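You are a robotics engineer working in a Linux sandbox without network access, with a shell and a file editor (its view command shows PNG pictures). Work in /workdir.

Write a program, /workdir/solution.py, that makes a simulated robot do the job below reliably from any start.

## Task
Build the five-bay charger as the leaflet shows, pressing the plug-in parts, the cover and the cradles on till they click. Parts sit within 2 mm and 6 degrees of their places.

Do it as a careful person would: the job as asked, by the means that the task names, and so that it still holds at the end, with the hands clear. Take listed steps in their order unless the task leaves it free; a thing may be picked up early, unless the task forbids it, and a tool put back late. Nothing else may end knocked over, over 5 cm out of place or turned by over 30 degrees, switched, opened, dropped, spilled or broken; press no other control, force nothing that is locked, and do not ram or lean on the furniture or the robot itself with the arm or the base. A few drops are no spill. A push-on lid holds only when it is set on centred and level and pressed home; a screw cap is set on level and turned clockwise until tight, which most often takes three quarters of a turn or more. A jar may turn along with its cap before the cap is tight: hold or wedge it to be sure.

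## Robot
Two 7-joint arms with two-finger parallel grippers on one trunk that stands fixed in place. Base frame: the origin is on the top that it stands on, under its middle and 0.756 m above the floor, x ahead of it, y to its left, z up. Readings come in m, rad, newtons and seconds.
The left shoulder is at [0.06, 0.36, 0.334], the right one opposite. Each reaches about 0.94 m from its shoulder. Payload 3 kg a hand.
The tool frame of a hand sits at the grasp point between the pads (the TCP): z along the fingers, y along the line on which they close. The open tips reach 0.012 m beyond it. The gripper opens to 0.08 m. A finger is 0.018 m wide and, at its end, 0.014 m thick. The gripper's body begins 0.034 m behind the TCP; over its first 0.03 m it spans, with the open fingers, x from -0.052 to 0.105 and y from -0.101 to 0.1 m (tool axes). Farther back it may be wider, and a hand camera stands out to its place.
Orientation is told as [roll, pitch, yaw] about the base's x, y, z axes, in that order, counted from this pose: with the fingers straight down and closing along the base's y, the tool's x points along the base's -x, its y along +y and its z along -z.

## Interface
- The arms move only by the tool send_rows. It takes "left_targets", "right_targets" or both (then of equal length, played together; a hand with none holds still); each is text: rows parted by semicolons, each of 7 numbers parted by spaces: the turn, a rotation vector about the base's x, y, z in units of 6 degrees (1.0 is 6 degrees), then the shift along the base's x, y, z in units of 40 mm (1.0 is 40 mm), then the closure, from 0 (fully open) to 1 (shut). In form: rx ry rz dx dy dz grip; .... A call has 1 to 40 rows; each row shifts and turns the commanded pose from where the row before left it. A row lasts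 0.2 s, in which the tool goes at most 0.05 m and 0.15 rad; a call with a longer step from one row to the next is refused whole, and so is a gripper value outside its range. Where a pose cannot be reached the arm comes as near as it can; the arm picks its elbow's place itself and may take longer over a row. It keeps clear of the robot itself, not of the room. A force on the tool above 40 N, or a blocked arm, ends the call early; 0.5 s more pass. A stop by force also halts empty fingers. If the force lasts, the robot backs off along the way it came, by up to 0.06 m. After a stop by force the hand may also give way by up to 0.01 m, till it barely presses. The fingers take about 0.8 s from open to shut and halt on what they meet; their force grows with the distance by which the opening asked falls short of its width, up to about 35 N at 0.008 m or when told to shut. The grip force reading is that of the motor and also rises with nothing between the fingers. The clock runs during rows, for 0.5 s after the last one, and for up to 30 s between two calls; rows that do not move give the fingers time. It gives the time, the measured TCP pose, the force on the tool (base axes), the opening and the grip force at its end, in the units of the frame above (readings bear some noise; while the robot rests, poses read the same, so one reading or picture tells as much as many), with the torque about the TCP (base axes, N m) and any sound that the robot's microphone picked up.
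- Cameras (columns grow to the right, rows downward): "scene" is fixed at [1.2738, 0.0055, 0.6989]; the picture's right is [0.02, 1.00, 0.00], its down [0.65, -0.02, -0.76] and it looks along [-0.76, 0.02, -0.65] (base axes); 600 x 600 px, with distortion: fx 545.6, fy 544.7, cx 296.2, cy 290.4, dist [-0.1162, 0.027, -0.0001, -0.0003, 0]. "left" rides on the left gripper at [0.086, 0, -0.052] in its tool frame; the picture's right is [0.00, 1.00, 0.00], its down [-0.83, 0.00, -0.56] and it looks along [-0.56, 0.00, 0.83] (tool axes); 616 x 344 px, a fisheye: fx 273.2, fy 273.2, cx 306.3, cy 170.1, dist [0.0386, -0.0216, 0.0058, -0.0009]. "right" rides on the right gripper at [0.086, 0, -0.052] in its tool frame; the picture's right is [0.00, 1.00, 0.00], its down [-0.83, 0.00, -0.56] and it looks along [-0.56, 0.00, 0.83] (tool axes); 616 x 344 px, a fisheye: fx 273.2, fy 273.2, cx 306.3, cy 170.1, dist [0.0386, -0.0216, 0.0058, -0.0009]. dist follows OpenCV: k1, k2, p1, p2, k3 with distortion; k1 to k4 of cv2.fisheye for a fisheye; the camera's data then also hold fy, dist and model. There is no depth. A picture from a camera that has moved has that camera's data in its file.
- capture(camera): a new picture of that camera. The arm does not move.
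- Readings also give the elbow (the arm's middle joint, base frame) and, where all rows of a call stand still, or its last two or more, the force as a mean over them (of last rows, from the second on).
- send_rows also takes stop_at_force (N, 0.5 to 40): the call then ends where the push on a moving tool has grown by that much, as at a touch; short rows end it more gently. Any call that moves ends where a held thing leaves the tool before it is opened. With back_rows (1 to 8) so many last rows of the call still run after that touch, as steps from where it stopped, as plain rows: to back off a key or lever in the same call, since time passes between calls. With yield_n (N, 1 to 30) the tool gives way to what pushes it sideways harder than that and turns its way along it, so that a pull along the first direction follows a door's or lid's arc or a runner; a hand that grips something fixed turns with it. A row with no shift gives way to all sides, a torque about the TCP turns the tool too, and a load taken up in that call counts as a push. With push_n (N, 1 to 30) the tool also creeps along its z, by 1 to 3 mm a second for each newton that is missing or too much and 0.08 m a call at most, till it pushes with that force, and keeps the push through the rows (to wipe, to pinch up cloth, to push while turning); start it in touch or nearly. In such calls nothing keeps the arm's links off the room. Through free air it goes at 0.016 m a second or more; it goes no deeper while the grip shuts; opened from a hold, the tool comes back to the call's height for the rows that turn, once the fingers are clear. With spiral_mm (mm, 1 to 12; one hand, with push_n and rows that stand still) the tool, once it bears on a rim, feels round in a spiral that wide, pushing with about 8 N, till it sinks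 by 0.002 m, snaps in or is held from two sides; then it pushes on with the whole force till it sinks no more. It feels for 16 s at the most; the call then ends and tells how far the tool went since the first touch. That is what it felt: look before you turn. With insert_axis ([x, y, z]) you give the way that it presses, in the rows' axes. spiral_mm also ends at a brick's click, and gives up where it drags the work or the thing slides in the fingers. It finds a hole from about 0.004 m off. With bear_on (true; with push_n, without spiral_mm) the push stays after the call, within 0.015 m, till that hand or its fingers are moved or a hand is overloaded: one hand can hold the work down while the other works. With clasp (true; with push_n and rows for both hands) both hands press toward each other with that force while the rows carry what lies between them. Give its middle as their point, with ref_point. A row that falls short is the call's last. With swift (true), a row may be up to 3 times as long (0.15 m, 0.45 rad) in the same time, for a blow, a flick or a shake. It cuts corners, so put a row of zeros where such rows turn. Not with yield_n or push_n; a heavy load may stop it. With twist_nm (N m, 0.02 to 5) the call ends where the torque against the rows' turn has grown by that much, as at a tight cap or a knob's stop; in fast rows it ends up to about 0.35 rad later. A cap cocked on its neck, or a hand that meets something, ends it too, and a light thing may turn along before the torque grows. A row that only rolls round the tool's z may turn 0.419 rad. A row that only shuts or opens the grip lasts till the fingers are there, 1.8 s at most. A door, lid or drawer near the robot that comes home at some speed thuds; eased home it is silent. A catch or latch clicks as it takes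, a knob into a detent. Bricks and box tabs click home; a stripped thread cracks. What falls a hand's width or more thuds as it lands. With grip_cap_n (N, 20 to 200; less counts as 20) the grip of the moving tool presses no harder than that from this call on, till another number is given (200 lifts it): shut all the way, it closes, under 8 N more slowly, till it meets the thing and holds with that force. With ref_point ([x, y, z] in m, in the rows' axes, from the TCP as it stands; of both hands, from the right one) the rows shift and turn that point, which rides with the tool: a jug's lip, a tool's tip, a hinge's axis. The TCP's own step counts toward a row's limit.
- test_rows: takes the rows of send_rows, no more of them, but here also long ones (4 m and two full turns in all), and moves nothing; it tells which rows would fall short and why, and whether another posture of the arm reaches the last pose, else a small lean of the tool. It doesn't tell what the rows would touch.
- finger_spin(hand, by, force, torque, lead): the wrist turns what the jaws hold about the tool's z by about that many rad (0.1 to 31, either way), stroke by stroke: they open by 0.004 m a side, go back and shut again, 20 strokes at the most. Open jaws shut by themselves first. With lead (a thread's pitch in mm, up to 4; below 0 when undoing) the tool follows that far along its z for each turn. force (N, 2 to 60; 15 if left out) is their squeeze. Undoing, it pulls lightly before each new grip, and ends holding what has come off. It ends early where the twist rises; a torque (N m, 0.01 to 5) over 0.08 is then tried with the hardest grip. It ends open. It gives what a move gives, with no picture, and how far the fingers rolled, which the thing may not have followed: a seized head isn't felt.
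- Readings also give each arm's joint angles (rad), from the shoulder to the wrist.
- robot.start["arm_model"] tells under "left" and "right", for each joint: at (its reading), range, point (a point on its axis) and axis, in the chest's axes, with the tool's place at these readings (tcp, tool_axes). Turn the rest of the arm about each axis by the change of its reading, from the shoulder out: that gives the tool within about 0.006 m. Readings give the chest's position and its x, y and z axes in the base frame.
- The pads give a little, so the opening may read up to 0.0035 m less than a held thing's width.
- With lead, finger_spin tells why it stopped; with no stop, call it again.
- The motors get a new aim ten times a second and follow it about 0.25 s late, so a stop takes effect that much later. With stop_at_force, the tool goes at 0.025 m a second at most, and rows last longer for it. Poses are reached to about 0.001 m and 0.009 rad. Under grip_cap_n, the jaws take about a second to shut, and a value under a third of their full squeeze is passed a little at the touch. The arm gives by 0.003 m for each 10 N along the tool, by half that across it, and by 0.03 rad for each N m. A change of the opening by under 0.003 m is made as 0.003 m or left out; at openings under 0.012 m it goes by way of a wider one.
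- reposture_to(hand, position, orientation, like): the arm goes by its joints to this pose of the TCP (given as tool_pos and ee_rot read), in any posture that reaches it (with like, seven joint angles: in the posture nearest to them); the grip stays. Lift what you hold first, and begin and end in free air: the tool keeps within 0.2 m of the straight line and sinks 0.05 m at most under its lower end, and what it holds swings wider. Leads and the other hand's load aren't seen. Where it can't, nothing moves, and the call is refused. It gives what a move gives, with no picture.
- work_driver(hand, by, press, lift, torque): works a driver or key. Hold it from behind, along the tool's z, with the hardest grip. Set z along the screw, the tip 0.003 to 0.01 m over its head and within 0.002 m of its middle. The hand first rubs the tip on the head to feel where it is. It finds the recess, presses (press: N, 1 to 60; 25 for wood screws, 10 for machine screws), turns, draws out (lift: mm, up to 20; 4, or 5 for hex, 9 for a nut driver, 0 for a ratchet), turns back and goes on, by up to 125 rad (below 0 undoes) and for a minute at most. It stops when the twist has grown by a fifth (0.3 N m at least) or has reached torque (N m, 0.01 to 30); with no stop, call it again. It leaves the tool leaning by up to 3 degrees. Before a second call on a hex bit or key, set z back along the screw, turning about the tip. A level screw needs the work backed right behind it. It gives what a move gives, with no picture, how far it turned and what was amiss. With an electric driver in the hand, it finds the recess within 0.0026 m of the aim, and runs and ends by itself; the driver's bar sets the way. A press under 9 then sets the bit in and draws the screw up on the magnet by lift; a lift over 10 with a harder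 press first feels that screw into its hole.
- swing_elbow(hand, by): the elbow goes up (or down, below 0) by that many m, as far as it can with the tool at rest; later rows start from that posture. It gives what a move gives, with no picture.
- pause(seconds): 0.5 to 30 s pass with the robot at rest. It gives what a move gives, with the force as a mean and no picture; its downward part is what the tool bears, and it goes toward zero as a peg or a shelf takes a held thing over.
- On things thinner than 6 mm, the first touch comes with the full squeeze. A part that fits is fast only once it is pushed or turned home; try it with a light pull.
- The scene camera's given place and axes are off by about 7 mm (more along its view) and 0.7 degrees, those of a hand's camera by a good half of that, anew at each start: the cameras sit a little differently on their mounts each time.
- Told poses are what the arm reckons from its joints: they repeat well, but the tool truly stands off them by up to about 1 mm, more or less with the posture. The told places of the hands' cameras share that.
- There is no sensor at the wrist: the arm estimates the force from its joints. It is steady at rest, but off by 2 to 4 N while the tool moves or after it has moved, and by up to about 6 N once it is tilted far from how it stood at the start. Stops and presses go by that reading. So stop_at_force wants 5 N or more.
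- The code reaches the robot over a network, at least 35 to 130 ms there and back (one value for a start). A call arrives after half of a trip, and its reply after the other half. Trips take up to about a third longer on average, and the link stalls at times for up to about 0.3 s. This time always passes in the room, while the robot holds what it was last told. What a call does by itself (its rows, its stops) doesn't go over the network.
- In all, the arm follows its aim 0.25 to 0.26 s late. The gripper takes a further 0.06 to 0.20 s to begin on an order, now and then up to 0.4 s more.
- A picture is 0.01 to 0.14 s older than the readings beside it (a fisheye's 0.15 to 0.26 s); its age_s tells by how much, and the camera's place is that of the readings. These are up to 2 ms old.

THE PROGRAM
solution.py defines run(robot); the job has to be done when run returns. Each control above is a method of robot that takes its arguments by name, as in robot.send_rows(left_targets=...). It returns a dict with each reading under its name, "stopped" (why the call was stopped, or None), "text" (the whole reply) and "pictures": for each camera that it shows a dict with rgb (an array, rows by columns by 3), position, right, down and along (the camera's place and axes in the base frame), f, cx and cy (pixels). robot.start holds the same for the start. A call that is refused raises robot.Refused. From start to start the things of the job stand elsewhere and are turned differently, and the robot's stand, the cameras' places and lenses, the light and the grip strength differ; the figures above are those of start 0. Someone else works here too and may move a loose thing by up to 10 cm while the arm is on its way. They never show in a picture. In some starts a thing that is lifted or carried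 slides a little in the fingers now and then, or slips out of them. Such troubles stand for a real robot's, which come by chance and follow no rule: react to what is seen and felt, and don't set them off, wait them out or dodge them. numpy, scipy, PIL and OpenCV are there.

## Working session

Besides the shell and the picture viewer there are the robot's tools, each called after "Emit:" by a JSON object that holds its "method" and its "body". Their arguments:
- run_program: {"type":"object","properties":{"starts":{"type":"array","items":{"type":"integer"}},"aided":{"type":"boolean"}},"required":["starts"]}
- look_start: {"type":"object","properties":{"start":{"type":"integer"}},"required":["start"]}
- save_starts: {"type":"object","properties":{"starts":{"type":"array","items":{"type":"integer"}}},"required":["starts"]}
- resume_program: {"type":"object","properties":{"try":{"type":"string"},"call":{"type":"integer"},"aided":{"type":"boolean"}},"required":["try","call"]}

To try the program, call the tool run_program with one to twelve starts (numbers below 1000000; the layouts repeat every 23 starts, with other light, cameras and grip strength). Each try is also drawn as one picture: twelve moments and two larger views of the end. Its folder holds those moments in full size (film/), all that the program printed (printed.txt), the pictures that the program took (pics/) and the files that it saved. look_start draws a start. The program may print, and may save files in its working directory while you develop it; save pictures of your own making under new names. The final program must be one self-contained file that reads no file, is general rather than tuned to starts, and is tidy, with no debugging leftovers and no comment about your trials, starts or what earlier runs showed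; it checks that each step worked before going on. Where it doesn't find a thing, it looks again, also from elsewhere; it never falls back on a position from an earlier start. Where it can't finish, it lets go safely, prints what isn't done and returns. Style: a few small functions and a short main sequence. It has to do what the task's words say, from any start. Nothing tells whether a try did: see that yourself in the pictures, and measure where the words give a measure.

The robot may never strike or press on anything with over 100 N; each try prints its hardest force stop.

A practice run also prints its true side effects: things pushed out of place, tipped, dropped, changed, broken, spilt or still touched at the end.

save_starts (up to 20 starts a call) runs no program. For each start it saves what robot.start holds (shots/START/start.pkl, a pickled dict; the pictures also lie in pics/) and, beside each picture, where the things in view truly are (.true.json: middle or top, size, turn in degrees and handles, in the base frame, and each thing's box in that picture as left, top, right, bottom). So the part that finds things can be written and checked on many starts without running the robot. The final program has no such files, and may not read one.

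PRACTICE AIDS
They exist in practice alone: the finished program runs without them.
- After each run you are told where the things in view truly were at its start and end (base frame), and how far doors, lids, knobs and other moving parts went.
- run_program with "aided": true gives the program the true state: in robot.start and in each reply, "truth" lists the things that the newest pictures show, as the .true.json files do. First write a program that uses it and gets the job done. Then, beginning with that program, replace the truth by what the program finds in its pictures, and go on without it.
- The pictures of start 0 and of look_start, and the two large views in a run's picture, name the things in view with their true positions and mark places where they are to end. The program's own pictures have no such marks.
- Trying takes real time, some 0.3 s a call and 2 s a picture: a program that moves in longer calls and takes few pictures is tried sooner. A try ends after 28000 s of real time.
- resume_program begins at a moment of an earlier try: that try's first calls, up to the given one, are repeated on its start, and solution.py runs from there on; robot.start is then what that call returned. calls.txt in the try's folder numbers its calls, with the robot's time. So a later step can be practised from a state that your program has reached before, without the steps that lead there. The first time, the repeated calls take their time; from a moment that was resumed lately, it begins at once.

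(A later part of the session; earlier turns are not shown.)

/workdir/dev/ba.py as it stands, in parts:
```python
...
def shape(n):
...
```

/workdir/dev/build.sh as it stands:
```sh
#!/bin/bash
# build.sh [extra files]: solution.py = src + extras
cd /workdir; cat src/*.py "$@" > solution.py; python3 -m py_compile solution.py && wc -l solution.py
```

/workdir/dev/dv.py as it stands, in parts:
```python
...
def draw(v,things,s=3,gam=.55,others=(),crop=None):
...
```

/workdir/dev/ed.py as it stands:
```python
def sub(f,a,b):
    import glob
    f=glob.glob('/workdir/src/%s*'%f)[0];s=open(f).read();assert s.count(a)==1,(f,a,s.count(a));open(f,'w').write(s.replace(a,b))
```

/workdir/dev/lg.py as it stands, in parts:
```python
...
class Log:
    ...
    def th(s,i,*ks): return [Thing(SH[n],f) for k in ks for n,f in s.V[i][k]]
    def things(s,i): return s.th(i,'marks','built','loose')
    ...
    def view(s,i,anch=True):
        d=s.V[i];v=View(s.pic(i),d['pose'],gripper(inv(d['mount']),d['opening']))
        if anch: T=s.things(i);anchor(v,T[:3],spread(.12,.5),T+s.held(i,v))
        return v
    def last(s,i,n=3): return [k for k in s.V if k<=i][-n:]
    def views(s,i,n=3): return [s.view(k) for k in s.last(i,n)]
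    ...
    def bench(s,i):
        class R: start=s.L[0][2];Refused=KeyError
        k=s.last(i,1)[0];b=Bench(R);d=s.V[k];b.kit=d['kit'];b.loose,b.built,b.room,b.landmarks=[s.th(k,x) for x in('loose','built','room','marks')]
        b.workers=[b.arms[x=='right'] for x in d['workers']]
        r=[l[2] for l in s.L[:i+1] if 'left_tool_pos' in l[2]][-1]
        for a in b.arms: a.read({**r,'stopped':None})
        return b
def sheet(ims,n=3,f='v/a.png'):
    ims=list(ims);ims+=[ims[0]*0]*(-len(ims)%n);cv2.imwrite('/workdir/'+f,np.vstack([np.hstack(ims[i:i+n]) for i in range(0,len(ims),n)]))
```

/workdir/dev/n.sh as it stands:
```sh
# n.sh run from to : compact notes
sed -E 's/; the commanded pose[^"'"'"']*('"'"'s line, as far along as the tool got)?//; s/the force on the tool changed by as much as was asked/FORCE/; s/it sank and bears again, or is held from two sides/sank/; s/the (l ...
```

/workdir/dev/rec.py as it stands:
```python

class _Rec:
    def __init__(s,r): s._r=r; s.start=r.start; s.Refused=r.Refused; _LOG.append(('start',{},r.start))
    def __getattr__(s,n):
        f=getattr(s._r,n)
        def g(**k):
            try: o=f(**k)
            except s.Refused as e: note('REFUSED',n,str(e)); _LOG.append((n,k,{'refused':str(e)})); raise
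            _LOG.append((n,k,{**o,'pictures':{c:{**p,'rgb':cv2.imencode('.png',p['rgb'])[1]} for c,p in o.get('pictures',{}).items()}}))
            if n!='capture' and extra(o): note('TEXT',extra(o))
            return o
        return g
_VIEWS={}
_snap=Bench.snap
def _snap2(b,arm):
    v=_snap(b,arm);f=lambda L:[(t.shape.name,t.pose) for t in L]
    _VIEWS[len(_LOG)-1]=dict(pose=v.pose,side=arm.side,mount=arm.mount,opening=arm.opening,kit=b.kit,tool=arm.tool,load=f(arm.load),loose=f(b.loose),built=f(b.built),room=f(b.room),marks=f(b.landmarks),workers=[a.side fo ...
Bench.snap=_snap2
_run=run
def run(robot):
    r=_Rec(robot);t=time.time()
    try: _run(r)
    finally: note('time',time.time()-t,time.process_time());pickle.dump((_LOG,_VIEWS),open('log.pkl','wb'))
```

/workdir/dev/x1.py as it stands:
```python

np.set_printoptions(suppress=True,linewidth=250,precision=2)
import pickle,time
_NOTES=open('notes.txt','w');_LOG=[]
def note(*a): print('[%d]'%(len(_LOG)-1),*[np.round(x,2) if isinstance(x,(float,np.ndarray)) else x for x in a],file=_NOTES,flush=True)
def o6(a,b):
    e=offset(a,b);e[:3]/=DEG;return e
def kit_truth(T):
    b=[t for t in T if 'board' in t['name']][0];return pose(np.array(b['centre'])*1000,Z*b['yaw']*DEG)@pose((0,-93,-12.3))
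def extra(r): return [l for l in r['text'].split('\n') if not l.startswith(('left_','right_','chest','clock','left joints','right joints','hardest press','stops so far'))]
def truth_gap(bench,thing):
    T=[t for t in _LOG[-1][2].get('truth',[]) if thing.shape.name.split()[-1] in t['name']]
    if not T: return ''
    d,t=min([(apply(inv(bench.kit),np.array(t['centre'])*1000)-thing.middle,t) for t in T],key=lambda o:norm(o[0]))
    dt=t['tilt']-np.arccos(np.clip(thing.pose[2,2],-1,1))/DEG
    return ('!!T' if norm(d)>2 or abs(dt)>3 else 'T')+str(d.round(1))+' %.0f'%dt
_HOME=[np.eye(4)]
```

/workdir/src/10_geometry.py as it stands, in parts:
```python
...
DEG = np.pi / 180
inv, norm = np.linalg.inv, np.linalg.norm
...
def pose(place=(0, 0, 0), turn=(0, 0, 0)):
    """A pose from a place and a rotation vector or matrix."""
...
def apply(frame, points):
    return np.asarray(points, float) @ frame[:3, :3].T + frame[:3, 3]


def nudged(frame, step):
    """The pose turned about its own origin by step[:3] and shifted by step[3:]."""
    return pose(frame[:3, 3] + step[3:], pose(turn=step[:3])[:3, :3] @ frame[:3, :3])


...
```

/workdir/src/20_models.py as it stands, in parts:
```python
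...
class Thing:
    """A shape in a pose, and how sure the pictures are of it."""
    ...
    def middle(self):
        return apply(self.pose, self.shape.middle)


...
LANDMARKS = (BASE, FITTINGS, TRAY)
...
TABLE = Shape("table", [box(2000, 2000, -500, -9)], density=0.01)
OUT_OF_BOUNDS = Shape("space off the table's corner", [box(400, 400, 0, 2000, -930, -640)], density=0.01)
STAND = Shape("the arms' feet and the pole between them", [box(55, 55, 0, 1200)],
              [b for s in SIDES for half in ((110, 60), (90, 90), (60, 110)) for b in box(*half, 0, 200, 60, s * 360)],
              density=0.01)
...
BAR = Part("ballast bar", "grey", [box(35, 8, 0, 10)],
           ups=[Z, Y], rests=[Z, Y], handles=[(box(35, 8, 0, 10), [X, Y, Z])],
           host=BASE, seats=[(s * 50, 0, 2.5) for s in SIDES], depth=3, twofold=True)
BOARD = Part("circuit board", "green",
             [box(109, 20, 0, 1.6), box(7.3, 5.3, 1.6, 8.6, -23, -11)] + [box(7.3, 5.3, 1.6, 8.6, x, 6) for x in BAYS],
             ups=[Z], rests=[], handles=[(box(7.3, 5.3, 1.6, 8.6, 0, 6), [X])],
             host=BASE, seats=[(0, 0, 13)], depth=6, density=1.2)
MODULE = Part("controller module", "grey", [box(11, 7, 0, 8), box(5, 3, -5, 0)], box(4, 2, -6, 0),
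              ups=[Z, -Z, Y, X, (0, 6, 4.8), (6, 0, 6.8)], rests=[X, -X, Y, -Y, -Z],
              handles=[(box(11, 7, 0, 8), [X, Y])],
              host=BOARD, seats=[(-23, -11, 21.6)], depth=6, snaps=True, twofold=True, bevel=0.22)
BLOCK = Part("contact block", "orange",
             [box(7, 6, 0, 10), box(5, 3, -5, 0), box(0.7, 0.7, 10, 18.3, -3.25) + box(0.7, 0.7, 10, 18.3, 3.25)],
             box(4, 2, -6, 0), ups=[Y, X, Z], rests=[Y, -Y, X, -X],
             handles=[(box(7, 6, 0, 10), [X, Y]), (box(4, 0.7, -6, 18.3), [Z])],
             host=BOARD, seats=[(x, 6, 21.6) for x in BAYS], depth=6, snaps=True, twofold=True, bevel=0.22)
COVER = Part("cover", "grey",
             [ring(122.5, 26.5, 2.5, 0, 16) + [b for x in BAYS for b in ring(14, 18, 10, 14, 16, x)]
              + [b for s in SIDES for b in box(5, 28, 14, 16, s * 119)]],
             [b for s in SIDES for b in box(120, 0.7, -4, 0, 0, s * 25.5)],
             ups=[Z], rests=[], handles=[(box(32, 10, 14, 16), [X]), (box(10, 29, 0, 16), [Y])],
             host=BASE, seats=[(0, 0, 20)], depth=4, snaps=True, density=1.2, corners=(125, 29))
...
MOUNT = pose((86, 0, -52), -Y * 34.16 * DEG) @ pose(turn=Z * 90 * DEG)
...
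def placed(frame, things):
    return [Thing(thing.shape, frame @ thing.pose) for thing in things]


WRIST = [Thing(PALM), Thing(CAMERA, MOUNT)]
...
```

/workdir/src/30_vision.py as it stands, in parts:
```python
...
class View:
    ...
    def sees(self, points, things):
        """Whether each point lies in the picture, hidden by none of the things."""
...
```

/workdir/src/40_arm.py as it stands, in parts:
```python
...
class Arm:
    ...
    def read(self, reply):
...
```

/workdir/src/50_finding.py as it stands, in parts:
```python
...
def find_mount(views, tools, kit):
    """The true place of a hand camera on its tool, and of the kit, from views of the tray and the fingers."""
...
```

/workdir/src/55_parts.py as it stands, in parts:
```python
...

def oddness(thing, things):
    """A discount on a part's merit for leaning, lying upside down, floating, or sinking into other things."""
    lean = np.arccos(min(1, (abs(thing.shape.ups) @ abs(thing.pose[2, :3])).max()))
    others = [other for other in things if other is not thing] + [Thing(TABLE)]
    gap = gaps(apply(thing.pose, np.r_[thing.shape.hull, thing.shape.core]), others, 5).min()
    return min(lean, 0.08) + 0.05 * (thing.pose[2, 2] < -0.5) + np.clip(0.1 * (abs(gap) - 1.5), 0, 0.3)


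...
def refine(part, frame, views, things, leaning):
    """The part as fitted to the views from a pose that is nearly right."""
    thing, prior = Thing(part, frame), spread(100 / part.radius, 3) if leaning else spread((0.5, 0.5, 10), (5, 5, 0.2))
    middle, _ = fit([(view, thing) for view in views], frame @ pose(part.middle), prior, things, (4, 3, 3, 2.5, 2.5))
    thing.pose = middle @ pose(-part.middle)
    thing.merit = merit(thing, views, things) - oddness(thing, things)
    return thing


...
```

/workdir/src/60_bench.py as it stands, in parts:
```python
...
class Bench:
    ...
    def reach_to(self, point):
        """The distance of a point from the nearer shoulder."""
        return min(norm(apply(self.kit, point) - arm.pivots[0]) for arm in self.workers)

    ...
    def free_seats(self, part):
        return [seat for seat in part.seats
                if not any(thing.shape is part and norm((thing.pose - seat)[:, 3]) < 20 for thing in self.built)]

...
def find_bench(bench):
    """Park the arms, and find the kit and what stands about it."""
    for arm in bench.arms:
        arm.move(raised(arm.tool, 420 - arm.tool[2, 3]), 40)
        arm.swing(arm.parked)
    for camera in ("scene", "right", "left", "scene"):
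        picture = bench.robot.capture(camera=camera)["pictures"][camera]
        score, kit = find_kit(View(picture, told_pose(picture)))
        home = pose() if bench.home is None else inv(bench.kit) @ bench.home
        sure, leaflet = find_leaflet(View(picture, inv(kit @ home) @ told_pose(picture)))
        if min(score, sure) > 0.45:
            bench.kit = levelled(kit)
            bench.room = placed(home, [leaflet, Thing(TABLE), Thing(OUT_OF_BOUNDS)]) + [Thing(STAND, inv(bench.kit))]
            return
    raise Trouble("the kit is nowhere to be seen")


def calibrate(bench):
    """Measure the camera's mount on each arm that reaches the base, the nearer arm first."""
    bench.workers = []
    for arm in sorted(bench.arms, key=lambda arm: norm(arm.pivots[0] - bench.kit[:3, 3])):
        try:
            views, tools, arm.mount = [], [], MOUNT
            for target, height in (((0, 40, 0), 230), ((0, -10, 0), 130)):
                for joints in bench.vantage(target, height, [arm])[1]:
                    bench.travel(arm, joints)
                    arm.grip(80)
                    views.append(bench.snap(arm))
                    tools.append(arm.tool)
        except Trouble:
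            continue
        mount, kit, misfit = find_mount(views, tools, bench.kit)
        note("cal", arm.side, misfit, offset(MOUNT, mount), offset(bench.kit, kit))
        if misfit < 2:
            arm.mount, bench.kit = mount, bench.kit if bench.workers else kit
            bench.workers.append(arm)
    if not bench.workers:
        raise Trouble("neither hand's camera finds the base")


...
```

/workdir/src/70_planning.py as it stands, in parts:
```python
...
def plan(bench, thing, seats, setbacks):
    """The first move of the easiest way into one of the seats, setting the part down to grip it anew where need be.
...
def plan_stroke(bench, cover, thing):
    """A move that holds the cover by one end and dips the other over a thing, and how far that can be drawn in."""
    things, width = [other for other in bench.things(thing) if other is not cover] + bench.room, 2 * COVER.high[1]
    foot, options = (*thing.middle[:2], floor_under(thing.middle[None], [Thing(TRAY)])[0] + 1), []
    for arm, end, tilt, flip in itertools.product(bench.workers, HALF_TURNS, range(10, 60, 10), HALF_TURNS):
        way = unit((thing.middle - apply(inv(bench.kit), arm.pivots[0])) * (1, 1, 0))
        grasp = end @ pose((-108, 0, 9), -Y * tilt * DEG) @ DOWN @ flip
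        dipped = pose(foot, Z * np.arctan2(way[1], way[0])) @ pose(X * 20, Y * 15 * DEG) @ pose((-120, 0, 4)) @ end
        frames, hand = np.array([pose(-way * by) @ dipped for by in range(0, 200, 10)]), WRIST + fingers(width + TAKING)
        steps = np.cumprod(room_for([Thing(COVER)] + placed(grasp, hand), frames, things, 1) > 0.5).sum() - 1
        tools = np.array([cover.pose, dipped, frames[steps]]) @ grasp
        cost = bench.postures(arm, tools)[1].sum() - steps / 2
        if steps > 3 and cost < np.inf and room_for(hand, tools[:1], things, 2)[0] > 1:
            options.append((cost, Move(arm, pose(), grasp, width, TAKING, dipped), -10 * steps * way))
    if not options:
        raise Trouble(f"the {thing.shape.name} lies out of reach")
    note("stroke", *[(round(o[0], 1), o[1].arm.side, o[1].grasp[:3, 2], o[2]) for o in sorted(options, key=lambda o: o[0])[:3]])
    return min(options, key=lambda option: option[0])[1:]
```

View /workdir/v/a.png

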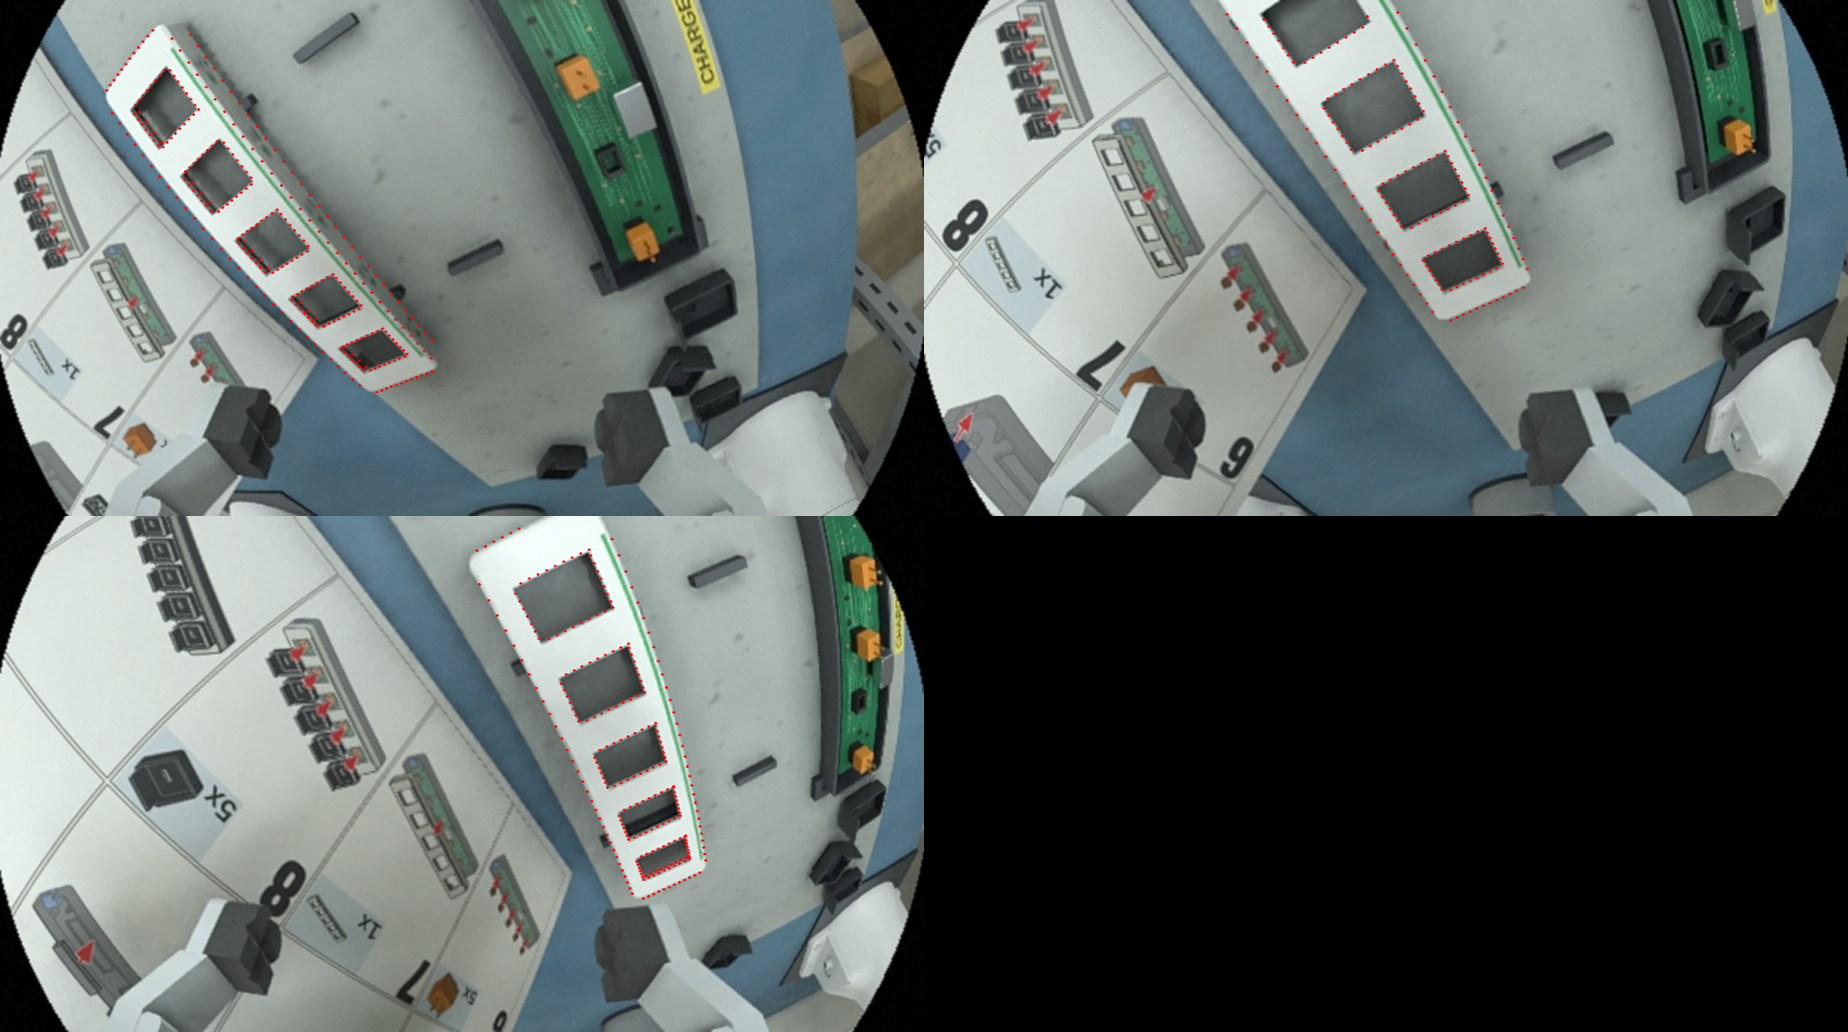

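```bash
cd /workdir && export OMP_NUM_THREADS=1 OPENBLAS_NUM_THREADS=1; cat > /tmp/a.py <<'E'
exec(open('/workdir/dev/lg.py').read())
L=Log('036_start2340')
ks=L.last(101,6);vs=[L.view(k,False) for k in ks];tools=[L.V[k]['tool'] for k in ks];K=L.V[ks[0]]['kit'];K2=L.V[L.last(125,1)[0]]['kit']
print(o6(K,K2),L.V[ks[0]]['mount']-MOUNT)
m,k,mis=find_mount(vs,tools,K);print(o6(K,k),mis)
for v,t in zip(vs,tools): v.pose=inv(k)@t@m
sheet([draw(v,[Thing(s) for s in LANDMARKS],1.3,.8) for v in vs],2)
for i in range(2):
    m,k,mis=find_mount(vs,tools,k);print(o6(K,k),mis)
E
python3 /tmp/a.py; grep -h " cal " runs/02[78]*/notes.txt runs/031*/notes.txt | awk '{printf "%s ", $4}'
```

```text
[ 0.    0.   -0.24 -0.6   3.58  4.05] [[0. 0. 0. 0.]
 [0. 0. 0. 0.]
 [0. 0. 0. 0.]
 [0. 0. 0. 0.]]
[ 0.    0.    0.24 -6.17  2.59  5.33] 2.1118086101425266
[ 0.    0.   -0.22 -0.29  4.72  4.18] 0.6765906373831756
[ 0.    0.   -0.05 -0.61  4.86  4.46] 0.8405584851038966
0.69 0.54 0.59 0.42 0.42 0.52 0.43 0.79 0.66 0.66 0.35 0.6 0.64 0.62 0.82 0.63 0.44 0.91 0.85 0.6 0.6 0.8 0.8 0.72 0.86 1.07 0.52 0.41 0.58 0.54 0.66 0.55 0.38 0.84 0.44 0.56 0.6 0.41 0.58 0.49 0.66 0.5 0.49 0.6 0.58 0.93 0.48 0.6 
```

View /workdir/v/a.png

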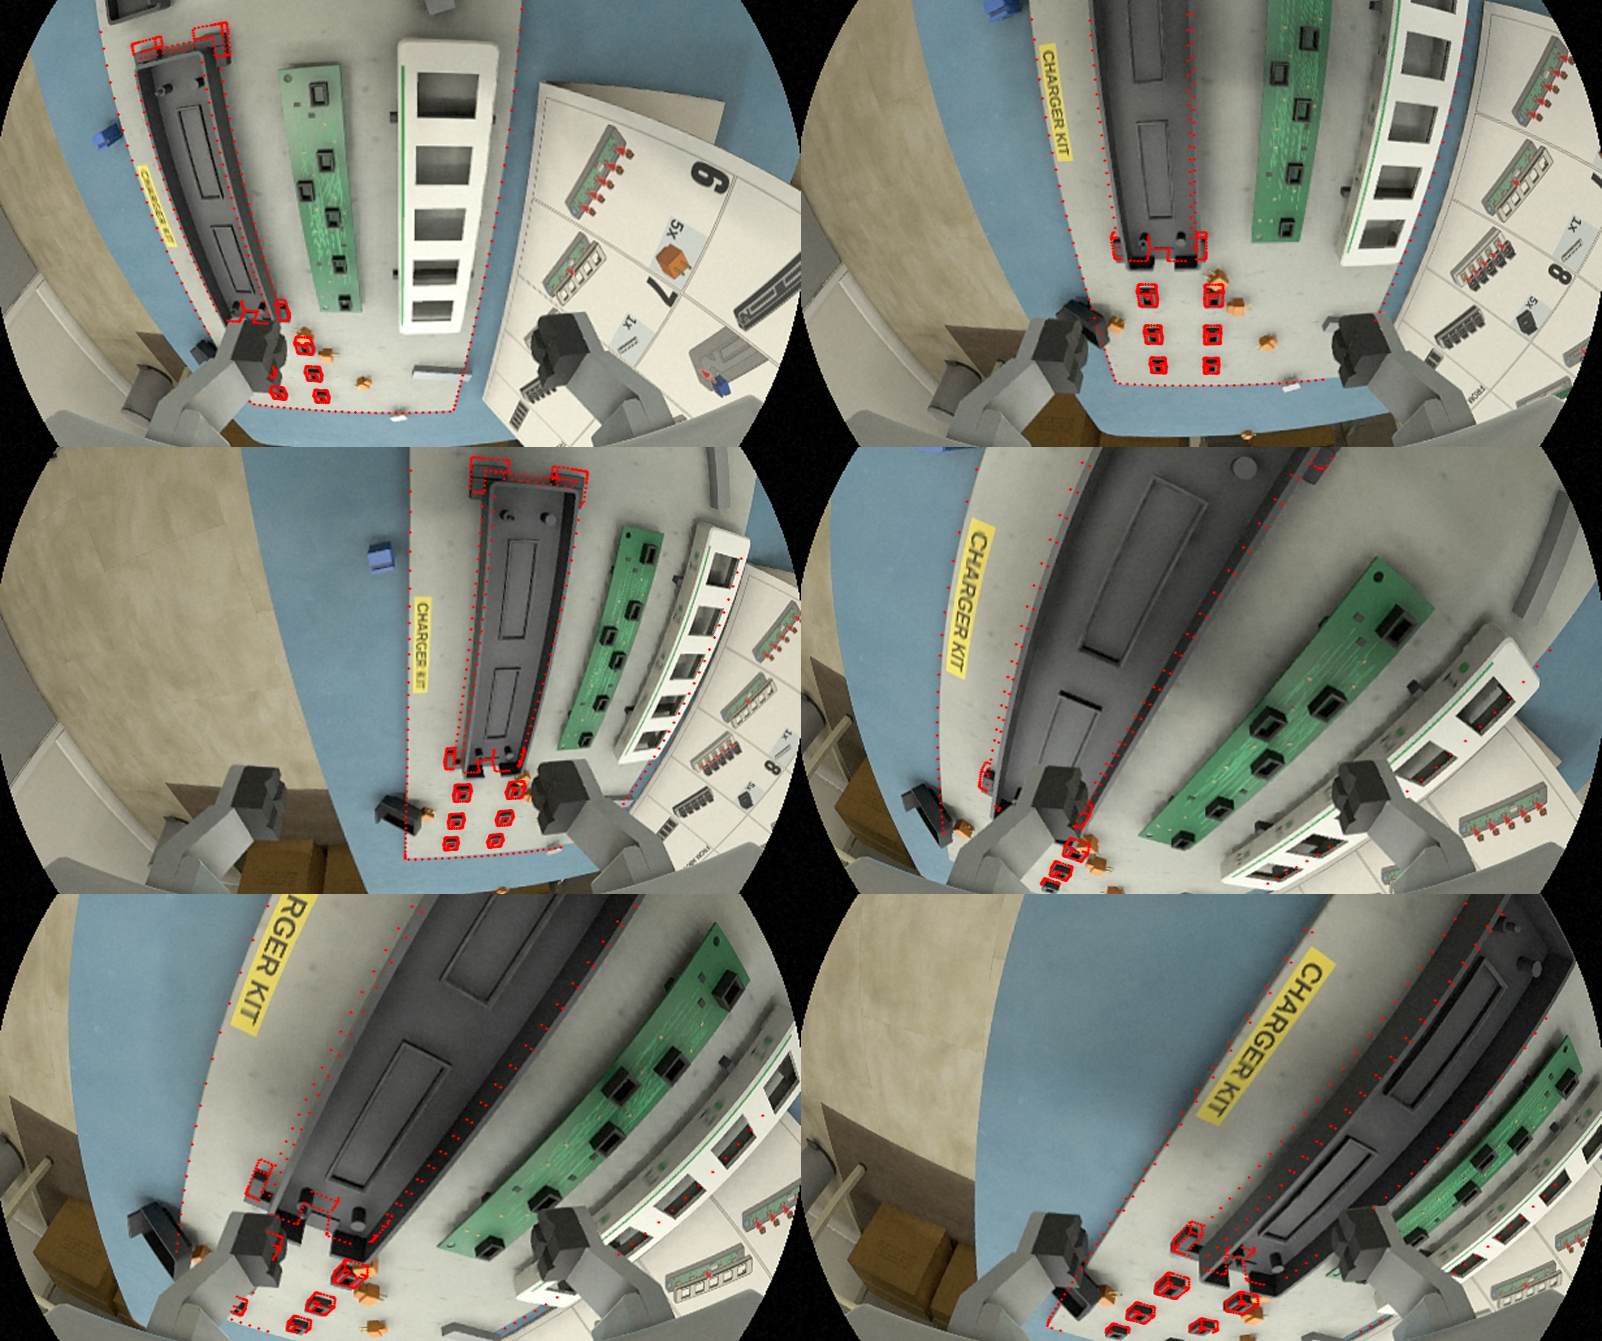

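```bash
cd /workdir && cat > /tmp/e1.py <<'E'
exec(open('/workdir/dev/ed.py').read())
sub('60','''        mount, kit, misfit = find_mount(views, tools, bench.kit)
''','''        trials = [find_mount(views, tools, bench.kit)]
        while trials[-1][2] > 1 and len(trials) < 4:
            trials.append(find_mount(views, tools, trials[-1][1]))
        mount, kit, misfit = min(trials, key=lambda trial: trial[2])
''')
sub('60','''placed(home, [leaflet, Thing(TABLE), Thing(OUT_OF_BOUNDS)]) + [Thing(STAND, inv(bench.kit))]''','''placed(home, [leaflet, Thing(OUT_OF_BOUNDS)]) + [Thing(TABLE), Thing(STAND, inv(bench.kit))]''')
sub('55','''def oddness(thing, things):
    """A discount on a part's merit for leaning, lying upside down, floating, or sinking into other things."""
''','''def oddness(thing, views, things):
    """A discount on a part's merit for leaning, lying upside down, floating, sinking in or leaving the pictures."""
''')
sub('55','''    return min(lean, 0.08) + 0.05 * (thing.pose[2, 2] < -0.5) + np.clip(0.1 * (abs(gap) - 1.5), 0, 0.3)
''','''    unseen = 1 - np.any([view.sees(apply(thing.pose, thing.shape.hull), []) for view in views], 0).mean()
    return min(lean, 0.08) + 0.05 * (thing.pose[2, 2] < -0.5) + np.clip(0.1 * (abs(gap) - 1.5), 0, 0.3) + 0.7 * unseen
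''')
s=open('/workdir/src/55_parts.py').read().replace('- oddness(thing, things)','- oddness(thing, views, things)');open('/workdir/src/55_parts.py','w').write(s)
E
python3 /tmp/e1.py; grep -n "oddness" src/*.py; export OMP_NUM_THREADS=1 OPENBLAS_NUM_THREADS=1; cat > dev/bay.py <<'E'
# margin of the true bay over its neighbours in all logged inspections of cover and board
exec(open('/workdir/dev/lg.py').read());import re
for run in sys.argv[1:]:
  for d in sorted(glob.glob(f'/workdir/runs/{run}*')):
    L=Log(d.split('/')[-1]);o=[]
    for line in [l for l in open(d+'/notes.txt') if re.search('inspect (cover|circuit)|SEATED (cover|circuit)',l)][:6]:
        i=int(line[1:line.index(']')]);part=COVER if 'cover' in line else BOARD
        k=min([k for k in L.V if k>i] or [i]);vs=L.views(i);T=[t for t in L.things(i) if t.shape is not part]+L.th(i,'room')[:1]
        if 'SEATED' in line:
            o.append('S%.2f'%(1-np.any([v.sees(apply(part.seats[0],part.hull),[]) for v in vs],0).mean()));continue
        c=[t for t in L.things(k) if t.shape is part][0];c.pose=pose(-X*46*round(c.middle[0]/46))@c.pose if '036' in run else c.pose
        m=[refine(part,c.pose@pose(X*dx),vs,T,True).merit for dx in (0,46,-46,92,-92)]
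        o.append('%s %.2f/%.2f u%.2f'%(part.name[-5:],m[0],max(m[1:]),1-np.any([v.sees(apply(c.pose,part.hull),[]) for v in vs],0).mean()))
    print(d[-9:],*o,flush=True)
E
(timeout 550 python3 dev/bay.py 036 031 > /tmp/o1 &  timeout 550 python3 dev/bay.py 028 > /tmp/o2; wait); cat /tmp/o1 /tmp/o2
```

```text
src/55_parts.py:66:def oddness(thing, views, things):
src/55_parts.py:84:    thing.merit = merit(thing, views, things) - oddness(thing, views, things)
src/55_parts.py:156:        thing.merit = merit(thing, views, things) - oddness(thing, views, things)
start2317 board 0.81/0.49 u0.00 S0.00 cover 0.60/0.51 u0.00 cover 0.68/0.51 u0.00 cover 0.61/0.53 u0.00 cover 0.62/0.53 u0.00
start2340 board 0.82/0.59 u0.00 S0.00 cover 0.64/0.51 u0.00 cover 0.65/0.51 u0.00 cover 0.64/0.51 u0.00 cover 0.65/0.52 u0.00
start2307 board 0.84/0.59 u0.00 S0.00 S0.00 cover 0.60/0.45 u0.00 S0.00
start2308 board 0.81/0.61 u0.00 S0.00
start2309 board 0.80/0.55 u0.00 S0.00 S0.00 cover 0.58/0.47 u0.00 S0.00
start2314 board 0.84/0.62 u0.00 S0.00 S0.00 cover 0.61/0.50 u0.00 S0.00
8_start69 board 0.75/0.54 u0.00 S0.00 S0.00 cover 0.60/0.49 u0.00 S0.00
8_start70 board 0.82/0.59 u0.00 S0.00 S0.00 cover 0.58/0.46 u0.00 S0.01
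8_start71 board 0.79/0.48 u0.00 S0.00 S0.00 cover 0.64/0.48 u0.00 S0.00
8_start73 board 0.83/0.60 u0.00 S0.00 S0.00 cover 0.60/0.45 u0.00 S0.00
8_start74 board 0.85/0.61 u0.00 S0.00 S0.00 cover 0.67/0.53 u0.00 S0.01
8_start75 board 0.73/0.52 u0.00 S0.00 S0.00 cover 0.63/0.51 u0.00 cover 0.65/0.53 u0.00 S0.00
8_start78 board 0.85/0.61 u0.00 S0.00 S0.00 cover 0.60/0.46 u0.00 S0.00
8_start81 board 0.86/0.60 u0.00 S0.00 S0.00 cover 0.62/0.49 u0.00 S0.03
8_start86 board 0.70/0.47 u0.00 S0.00 S0.00 cover 0.60/0.50 u0.00 S0.00 S0.00
```

```bash
cd /workdir && export OMP_NUM_THREADS=1 OPENBLAS_NUM_THREADS=1; cat > /tmp/a.py <<'E'
exec(open('/workdir/dev/lg.py').read())
L=Log('036_start2317')
k=min(k for k in L.V if k>840);b=L.bench(k);b.room[1]=Thing(TABLE)
thing=[t for t in b.loose if t.shape is BLOCK][0];cover=[t for t in b.loose if t.shape is COVER][0]
m,s=plan_stroke(b,cover,thing)
for a in range(0,180,45):
    t2=Thing(BLOCK,nudged(pose(s*0.92)@thing.pose,np.r_[0,0,a*DEG,0,0,0]));b.loose=[t for t in b.loose if t.shape not in(BLOCK,MODULE,BAR)]+[t2]
    print(a,t2.middle,b.reach_to(t2.middle),plan(b,t2,[x@w for x in b.free_seats(BLOCK) for w in BLOCK.twins],0) is not None)
E
python3 /tmp/a.py; bash dev/build.sh dev/x1.py dev/rec.py
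```

```text
  stroke (np.float64(-7.3), 'right', array([ 0.64,  0.  , -0.77]), array([-156.53,  -33.15,    0.  ])) (np.float64(-6.9), 'right', array([ 0.77,  0.  , -0.64]), array([-156.53,  -33.15,    0.  ])) (np.float64(-5.2), 'right', array([ 0.5 ,  0.  , -0.87]), array([-156.53,  -33.15,    0.  ]))
  plan 36.59 right 24.3 [  1.5   0.  -12. ] twist 6 tilt [40, 40, 30] [205.07 143.53   6.95] [0.17 0.98 0.  ]
0 [388.03  83.33  -3.01] 949.6883970201294 True
  plan 29.82 right 24.3 [  4.5   0.  -11. ] twist 3 tilt [40, 40, 40] [205.33 143.07   6.  ] [0. 1. 0.]
45 [383.32  83.11  -3.01] 945.3391674925617 True
  plan 25.0 right 14.0 [  3.   0. -12.] twist 3 tilt [40, 40, 30] [-203.29  174.3     5.89] [-0.    0.98  0.17]
90 [380.15  79.64  -3.01] 941.7597175580328 True
  plan 24.61 right 14.0 [  4.5   0.  -11. ] twist 3 tilt [40, 40, 30] [-203.29  174.3     5.89] [-0.    0.98  0.17]
135 [380.36  74.94  -3.01] 941.0635364584268 True
1622 solution.py
```

```bash
cd /workdir && export OMP_NUM_THREADS=1 OPENBLAS_NUM_THREADS=1; cat > /tmp/e1.py <<'E'
exec(open('/workdir/dev/ed.py').read())
sub('70','Y * 15 * DEG) @ pose((-120','Y * 18 * DEG) @ pose((-120')
sub('70','for by in range(0, 200, 10)]), WRIST','for by in range(0, 200, 4)]), WRIST')
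sub('70','- steps / 2','- steps / 5')
sub('70','if steps > 3 and','if steps > 10 and')
sub('70','-10 * steps * way','-4 * steps * way')
E
python3 /tmp/e1.py; python3 /tmp/a.py; bash dev/build.sh dev/x1.py dev/rec.py
```

```text
  stroke (np.float64(-7.9), 'right', array([ 0.64,  0.  , -0.77]), array([-168.27,  -35.63,    0.  ])) (np.float64(-7.8), 'right', array([ 0.77,  0.  , -0.64]), array([-168.27,  -35.63,    0.  ])) (np.float64(2.0), 'right', array([-0.64,  0.  , -0.77]), array([-168.27,  -35.63,    0.  ]))
  plan 29.04 right 24.3 [  4.5   0.  -10. ] twist 3 tilt [40, 40, 40] [205.33 143.07   6.  ] [0. 1. 0.]
0 [377.23  81.04  -3.01] 939.3533492391492 True
  plan 28.21 right 14.0 [  3.   0. -12.] twist 9 tilt [40, 40, 30] [-203.29  174.3     5.89] [-0.    0.98  0.17]
45 [372.52  80.83  -3.01] 935.0108810372483 True
  plan 21.51 right 14.0 [  3.   0. -12.] twist 0 tilt [40, 40, 30] [-203.29  174.3     5.89] [-0.    0.98  0.17]
90 [369.35  77.35  -3.01] 931.4370888460218 True
  plan 17.45 right 14.0 [ -4.5   0.  -16. ] twist 0 tilt [30, 60, 50] [180.    44.48   8.95] [0.   0.17 0.98]
135 [369.56  72.65  -3.01] 930.7422805532968 True
1622 solution.py
```

Emit:
{"method": "run_program", "body": {"starts": [2317,2363], "aided": true}}

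```text
start 2317: the program ran to its end; ended at 1926 s after 1216 calls; force stops 0; side effects: none; picture: runs/037_start2317/film.png
truly, at the start (base frame, m): power inlet middle [0.467, -0.267, 0.011], turned 29.0 degrees; ballast bar middle [0.464, -0.024, 0.009], turned -146.0 degrees; ballast bar middle [0.845, 0.108, 0.009], turned -86.0 degrees; charger circuit board middle [0.649, -0.049, 0.016], turned 14.0 degrees; contact block middle [0.826, -0.165, 0.01], turned -139.0 degrees; contact block middle [0.889, 0.02, 0.01], turned 55.0 degrees; contact block middle [1.021, 0.028, 0.001], turned -13.0 degrees; contact block middle [0.838, -0.027, 0.01], turned -166.0 degrees; contact block middle [0.807, -0.058, 0.01], turned -30.0 degrees; controller module middle [0.964, 0.084, 0.011], turned 130.0 degrees; charger cover middle [0.629, 0.032, 0.018], turned 14.0 degrees; charger cradle middle [0.503, -0.205, 0.019], turned 14.0 degrees; charger cradle middle [0.434, -0.195, 0.019], turned -111.0 degrees; charger cradle middle [0.371, -0.238, 0.019], turned 14.0 degrees; charger cradle middle [0.764, -0.203, 0.016], turned 142.0 degrees; charger cradle middle [0.328, -0.088, 0.019], turned -114.0 degrees
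truly, at the end (base frame, m): power inlet middle [0.792, -0.109, 0.016], turned 14.0 degrees; contact block middle [0.718, -0.121, 0.033], turned -166.0 degrees; contact block middle [0.673, -0.132, 0.033], turned 14.0 degrees; contact block middle [0.628, -0.143, 0.033], turned -166.0 degrees; contact block middle [0.762, -0.11, 0.033], turned -166.0 degrees; contact block middle [0.584, -0.154, 0.033], turned -166.0 degrees; charger cover middle [0.674, -0.138, 0.03], turned 14.0 degrees; charger cradle middle [0.674, -0.138, 0.05], turned 14.0 degrees; charger cradle middle [0.585, -0.16, 0.05], turned 14.0 degrees; charger cradle middle [0.719, -0.127, 0.05], turned 14.0 degrees; charger cradle middle [0.763, -0.116, 0.05], turned 14.0 degrees; charger cradle middle [0.629, -0.149, 0.05], turned 14.0 degrees
The charger is built.

start 2363: the program ran to its end; ended at 1944 s after 1207 calls; force stops 0; side effects: none; picture: runs/037_start2363/film.png
truly, at the start (base frame, m): power inlet middle [0.467, -0.267, 0.013], turned 29.0 degrees; ballast bar middle [0.464, -0.024, 0.011], turned -146.0 degrees; ballast bar middle [0.845, 0.108, 0.011], turned -86.0 degrees; charger circuit board middle [0.649, -0.049, 0.018], turned 14.0 degrees; contact block middle [0.826, -0.164, 0.012], turned -139.0 degrees; contact block middle [0.889, 0.02, 0.012], turned 55.0 degrees; contact block middle [1.021, 0.029, 0.003], turned -13.0 degrees; contact block middle [0.838, -0.027, 0.012], turned -166.0 degrees; contact block middle [0.807, -0.058, 0.012], turned -30.0 degrees; controller module middle [0.964, 0.084, 0.013], turned 130.0 degrees; charger cover middle [0.629, 0.033, 0.02], turned 14.0 degrees; charger cradle middle [0.503, -0.205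, 0.021], turned 14.0 degrees; charger cradle middle [0.434, -0.194, 0.021], turned -111.0 degrees; charger cradle middle [0.371, -0.238, 0.021], turned 14.0 degrees; charger cradle middle [0.764, -0.202, 0.018], turned 142.0 degrees; charger cradle middle [0.328, -0.088, 0.021], turned -114.0 degrees
truly, at the end (base frame, m): power inlet middle [0.787, -0.113, 0.018], turned 14.0 degrees; contact block middle [0.623, -0.146, 0.035], turned -166.0 degrees; contact block middle [0.578, -0.157, 0.035], turned -166.0 degrees; charger cover middle [0.669, -0.141, 0.032], turned 14.0 degrees; charger cradle middle [0.624, -0.152, 0.052], turned 14.0 degrees; charger cradle middle [0.714, -0.13, 0.052], turned 14.0 degrees; charger cradle middle [0.669, -0.141, 0.052], turned 14.0 degrees; charger cradle middle [0.758, -0.12, 0.052], turned 14.0 degrees; charger cradle middle [0.58, -0.163, 0.052], turned 14.0 degrees
The charger is built.
```

```bash
cd /workdir; for s in 2317 2363; do n=$(grep "stroke" runs/037_start$s/notes.txt | head -1 | sed 's/\[\([0-9]*\)\].*/\1/'); bash dev/n.sh 037_start$s $((n-8)) $((n+60)) 200 | head -26;  bash dev/n.sh 037_start$s 0 9000 200 | grep "cal\|tray"; echo; done
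```

```text
[695] inspect block [530.68 112.86 -2.99] 16 ([530.3, 112.5, -3.], .6
[701] inspect cover [3.17 176.41 14.4] 16 ([2.4, 176.7, 14.2], .6
[701] stroke (-7.8, 'right', [.64, 0 , -.77], [-168.36, -35.2 , .] (-7.8, 'right', [.77, 0 , -.64], [-168.36, -35.2 , .] (1.1, 'right', [-.64, 0 , -.77], [-168.36, -35.2 , .]
[709] last look [-.01 -.59 .04 .38 -.1 -.03] .56 .6 146
[711] gripped 58.0 58.0 [-.51 .72 -.9] [-1.4 .1 1.6]
[719] dipped [0 -0 .32 .24 -.18 .09] [-.3 .8 -.1] T[-1.1 .1 -1.6] 1
[720] raked [-.24 .36 -.26 -169.69 -34.47 .29] [1.2 .8 -.6]
[728] load [-.01 -.01 -0 -.45 -.01 -.06] .51 58.0 T[-.2 .1 -.1] -0 
[728] line [.22 .15 -.09 .98 .25 -11.41] .86
[730] load [.01 -.01 -.01 .11 .01 -.03] .49 58.0 T[.6 .4 .4] -0 
[730] line [-.32 -.46 -0 -.33 -.66 -.36] .82
[731] set [.25 .4 .12 .38 .87 .12] [-.4 -1 -.4]
[745] inspect block [361.99 77.29 -3.01] 130 ([374.8, 82.2, -3.], .68
[751] inspect block [374.81 82.22 -3.] 16 ([374.7, 82.1, -3.], .75
[751] plan 28.64 right 24.3 [1.5 0 -12.] twist 0 tilt [30, 30, 30] [205.33 143.07 6.] [0 1 .]
[754] last look [.08 .1 .23 -.49 -.5 .4] .79 .75 135
[756] gripped 24.3 23.2 [.95 1.17 -.38] [-.2 .7 2.7]
[18] cal right .63 [0 -.01 0 3.55 -.71 -1.97] [0 0 -0 .8 10 -2.44]
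[35] cal left .79 [0 -0 0 -4.2 6.22 8.67] [0 0 -0 .12 .45 .27]
[100] cal right .52 [0 -.01 .01 3.54 -.53 -1.99] [0 0 -.01 1.38 10.8 -3.17]
[114] cal left .67 [0 -0 0 -4.16 6.25 8.68] [0 0 0 .17 .15 .21]
[157] tray [0 0 -3.83 1.44 2.01 -.22]
[882] cal right .42 [0 -.01 .01 3.64 -.43 -2.03] [0 0 -.01 .24 10.12 -3.08]
[903] cal left .57 [0 -0 .01 -4.27 6.64 8.63] [0 0 -0 .14 .53 -.05]
[934] tray [0 0 -.46 .45 1.16 -.47]

[691] inspect block [532.26 113.81 -3.05] 16 ([532 , 113.8, -2.], .58
[697] inspect cover [3.71 176.4 14.4] 16 ([3.3, 176.5, 14.], .64
[697] stroke (-7.8, 'right', [.77, 0 , -.64], [-168.27, -35.63, .] (-7.1, 'right', [.64, 0 , -.77], [-168.27, -35.63, .] (-3.5, 'right', [-.64, 0 , -.77], [-168.27, -35.63, .]
[705] last look [.07 -.03 .13 .38 .04 -.62] .61 .64 165
[707] gripped 58.0 58.0 [.59 .53 .03] [.6 1.4 .7]
[715] dipped [-.02 .08 -.06 .33 .74 .03] [.8 1.5 .1] T[-.5 -.8 -1.] 0
[716] raked [-.02 .08 -.06 -169.79 -36.95 -.07] [-.2 .1 -.1]
[724] load [-.05 -.01 .05 -.35 .06 -.07] .39 58.0 T[-.1 -.3 -1.7] -0 
[724] line [-.06 .07 .05 .26 .05 -11.9] .87
[726] load [-.08 -.01 .08 -.01 .04 -.02] .43 58.0 T[.4 .9 -1.6] -0 
[726] line [.04 .07 .25 .5 .39 -.] .81
[727] set [-.03 -.08 -.25 -.12 -.01 .37] [.7 .5 .9]
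[741] inspect block [363.78 78.22 -2.02] 130 ([377.8, 82.2, -3.], .75
[747] inspect block [377.76 82.24 -3.01] 16 ([377.8, 82.2, -3.], .78
[747] plan 25.9 right 24.3 [6.5 0 -9.] twist 0 tilt [40, 40, 40] [205.33 143.07 6.] [0 1 .]
[750] last look [.01 .08 .19 -.76 .38 .23] .84 .78 102
[752] gripped 24.3 23.2 [-.33 -1.28 .82] [-.7 2.1 .2]
[18] cal right .61 [0 -.01 -0 -1.77 2.24 3.46] [0 0 -.01 11.11 .17 -1.96]
[35] cal left .63 [0 0 0 2.34 2.41 -2.01] [0 0 -0 -.77 .01 .]
[101] cal right .62 [0 -.01 -0 -1.78 2.39 3.5] [0 0 -.01 12.24 .45 -3.08]
[115] cal left .46 [.01 0 0 2.42 2.31 -2.02] [0 0 0 -.76 .07 -.21]
[156] tray [0 0 -3.85 .15 1.45 -.01]
[877] cal right .65 [0 -.01 -0 -1.63 2.2 3.45] [0 0 -0 10.77 -0 -2.09]
[898] cal left .5 [.01 0 0 2.41 2.65 -1.85] [0 0 -0 -.58 -.02 -.14]
[932] tray [0 0 -.33 -3.46 -1.35 -.5]
```

View /workdir/runs/037_start2363/film.png

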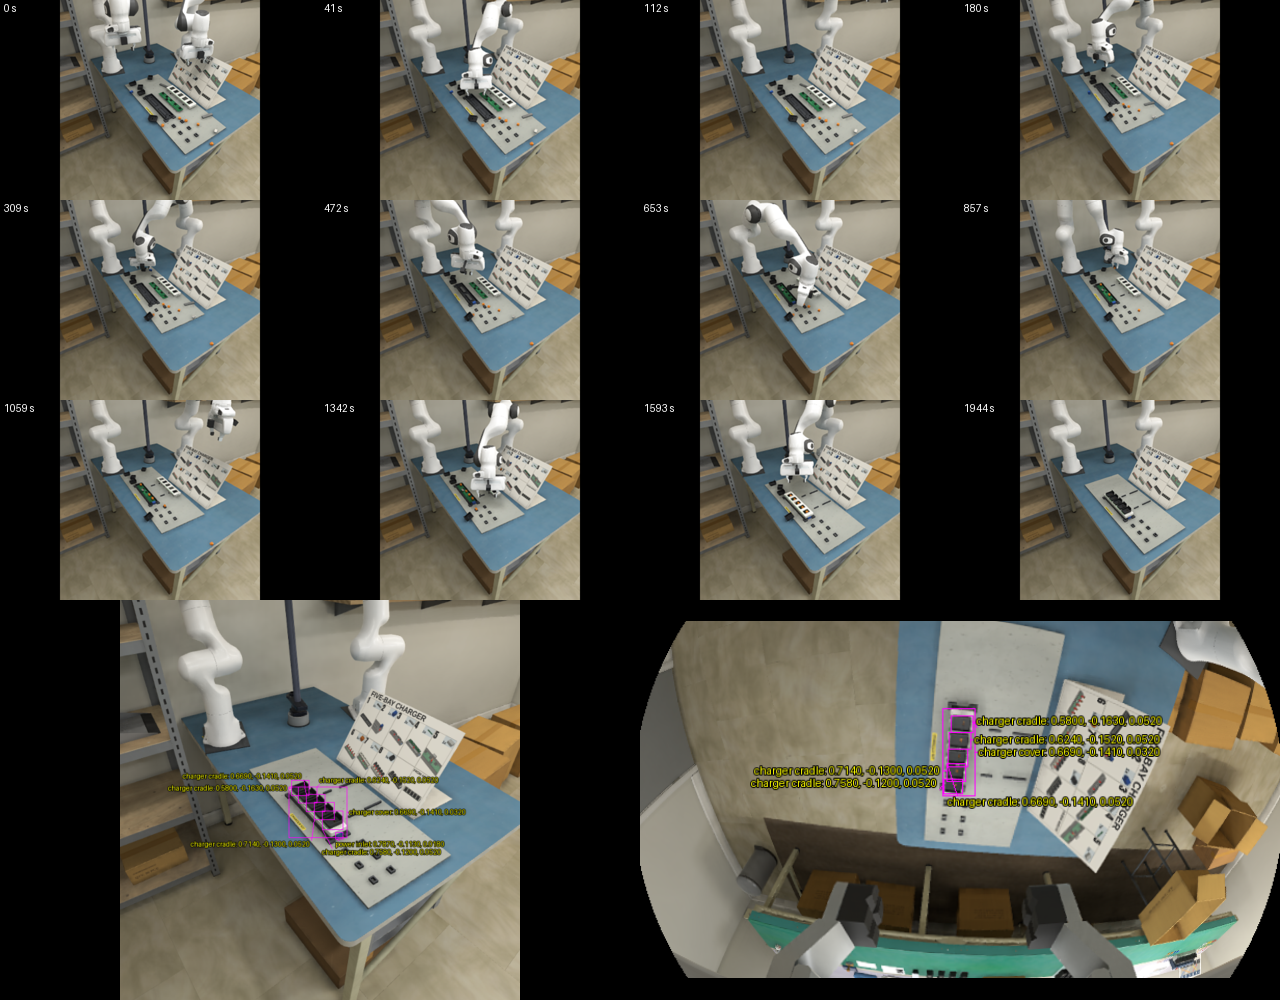

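Emit:
{"method": "save_starts", "body": {"starts": [100,101,102,103,104,105,106,107,108,110,111,112,113,114,116,117,119,120,121,122]}}

```text
shots/100: start.pkl, pics/000_scene.true.json, pics/000_right.true.json, pics/000_left.true.json
shots/101: start.pkl, pics/000_scene.true.json, pics/000_right.true.json, pics/000_left.true.json
shots/102: start.pkl, pics/000_scene.true.json, pics/000_right.true.json, pics/000_left.true.json
shots/103: start.pkl, pics/000_scene.true.json, pics/000_right.true.json, pics/000_left.true.json
shots/104: start.pkl, pics/000_scene.true.json, pics/000_right.true.json, pics/000_left.true.json
shots/105: start.pkl, pics/000_scene.true.json, pics/000_right.true.json, pics/000_left.true.json
shots/106: start.pkl, pics/000_scene.true.json, pics/000_right.true.json, pics/000_left.true.json
shots/107: start.pkl, pics/000_scene.true.json, pics/000_right.true.json, pics/000_left.true.json
shots/108: start.pkl, pics/000_scene.true.json, pics/000_right.true.json, pics/000_left.true.json
shots/110: start.pkl, pics/000_scene.true.json, pics/000_right.true.json, pics/000_left.true.json
shots/111: start.pkl, pics/000_scene.true.json, pics/000_right.true.json, pics/000_left.true.json
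shots/112: start.pkl, pics/000_scene.true.json, pics/000_right.true.json, pics/000_left.true.json
shots/113: start.pkl, pics/000_scene.true.json, pics/000_right.true.json, pics/000_left.true.json
shots/114: start.pkl, pics/000_scene.true.json, pics/000_right.true.json, pics/000_left.true.json
shots/116: start.pkl, pics/000_scene.true.json, pics/000_right.true.json, pics/000_left.true.json
shots/117: start.pkl, pics/000_scene.true.json, pics/000_right.true.json, pics/000_left.true.json
shots/119: start.pkl, pics/000_scene.true.json, pics/000_right.true.json, pics/000_left.true.json
shots/120: start.pkl, pics/000_scene.true.json, pics/000_right.true.json, pics/000_left.true.json
shots/121: start.pkl, pics/000_scene.true.json, pics/000_right.true.json, pics/000_left.true.json
shots/122: start.pkl, pics/000_scene.true.json, pics/000_right.true.json, pics/000_left.true.json
```

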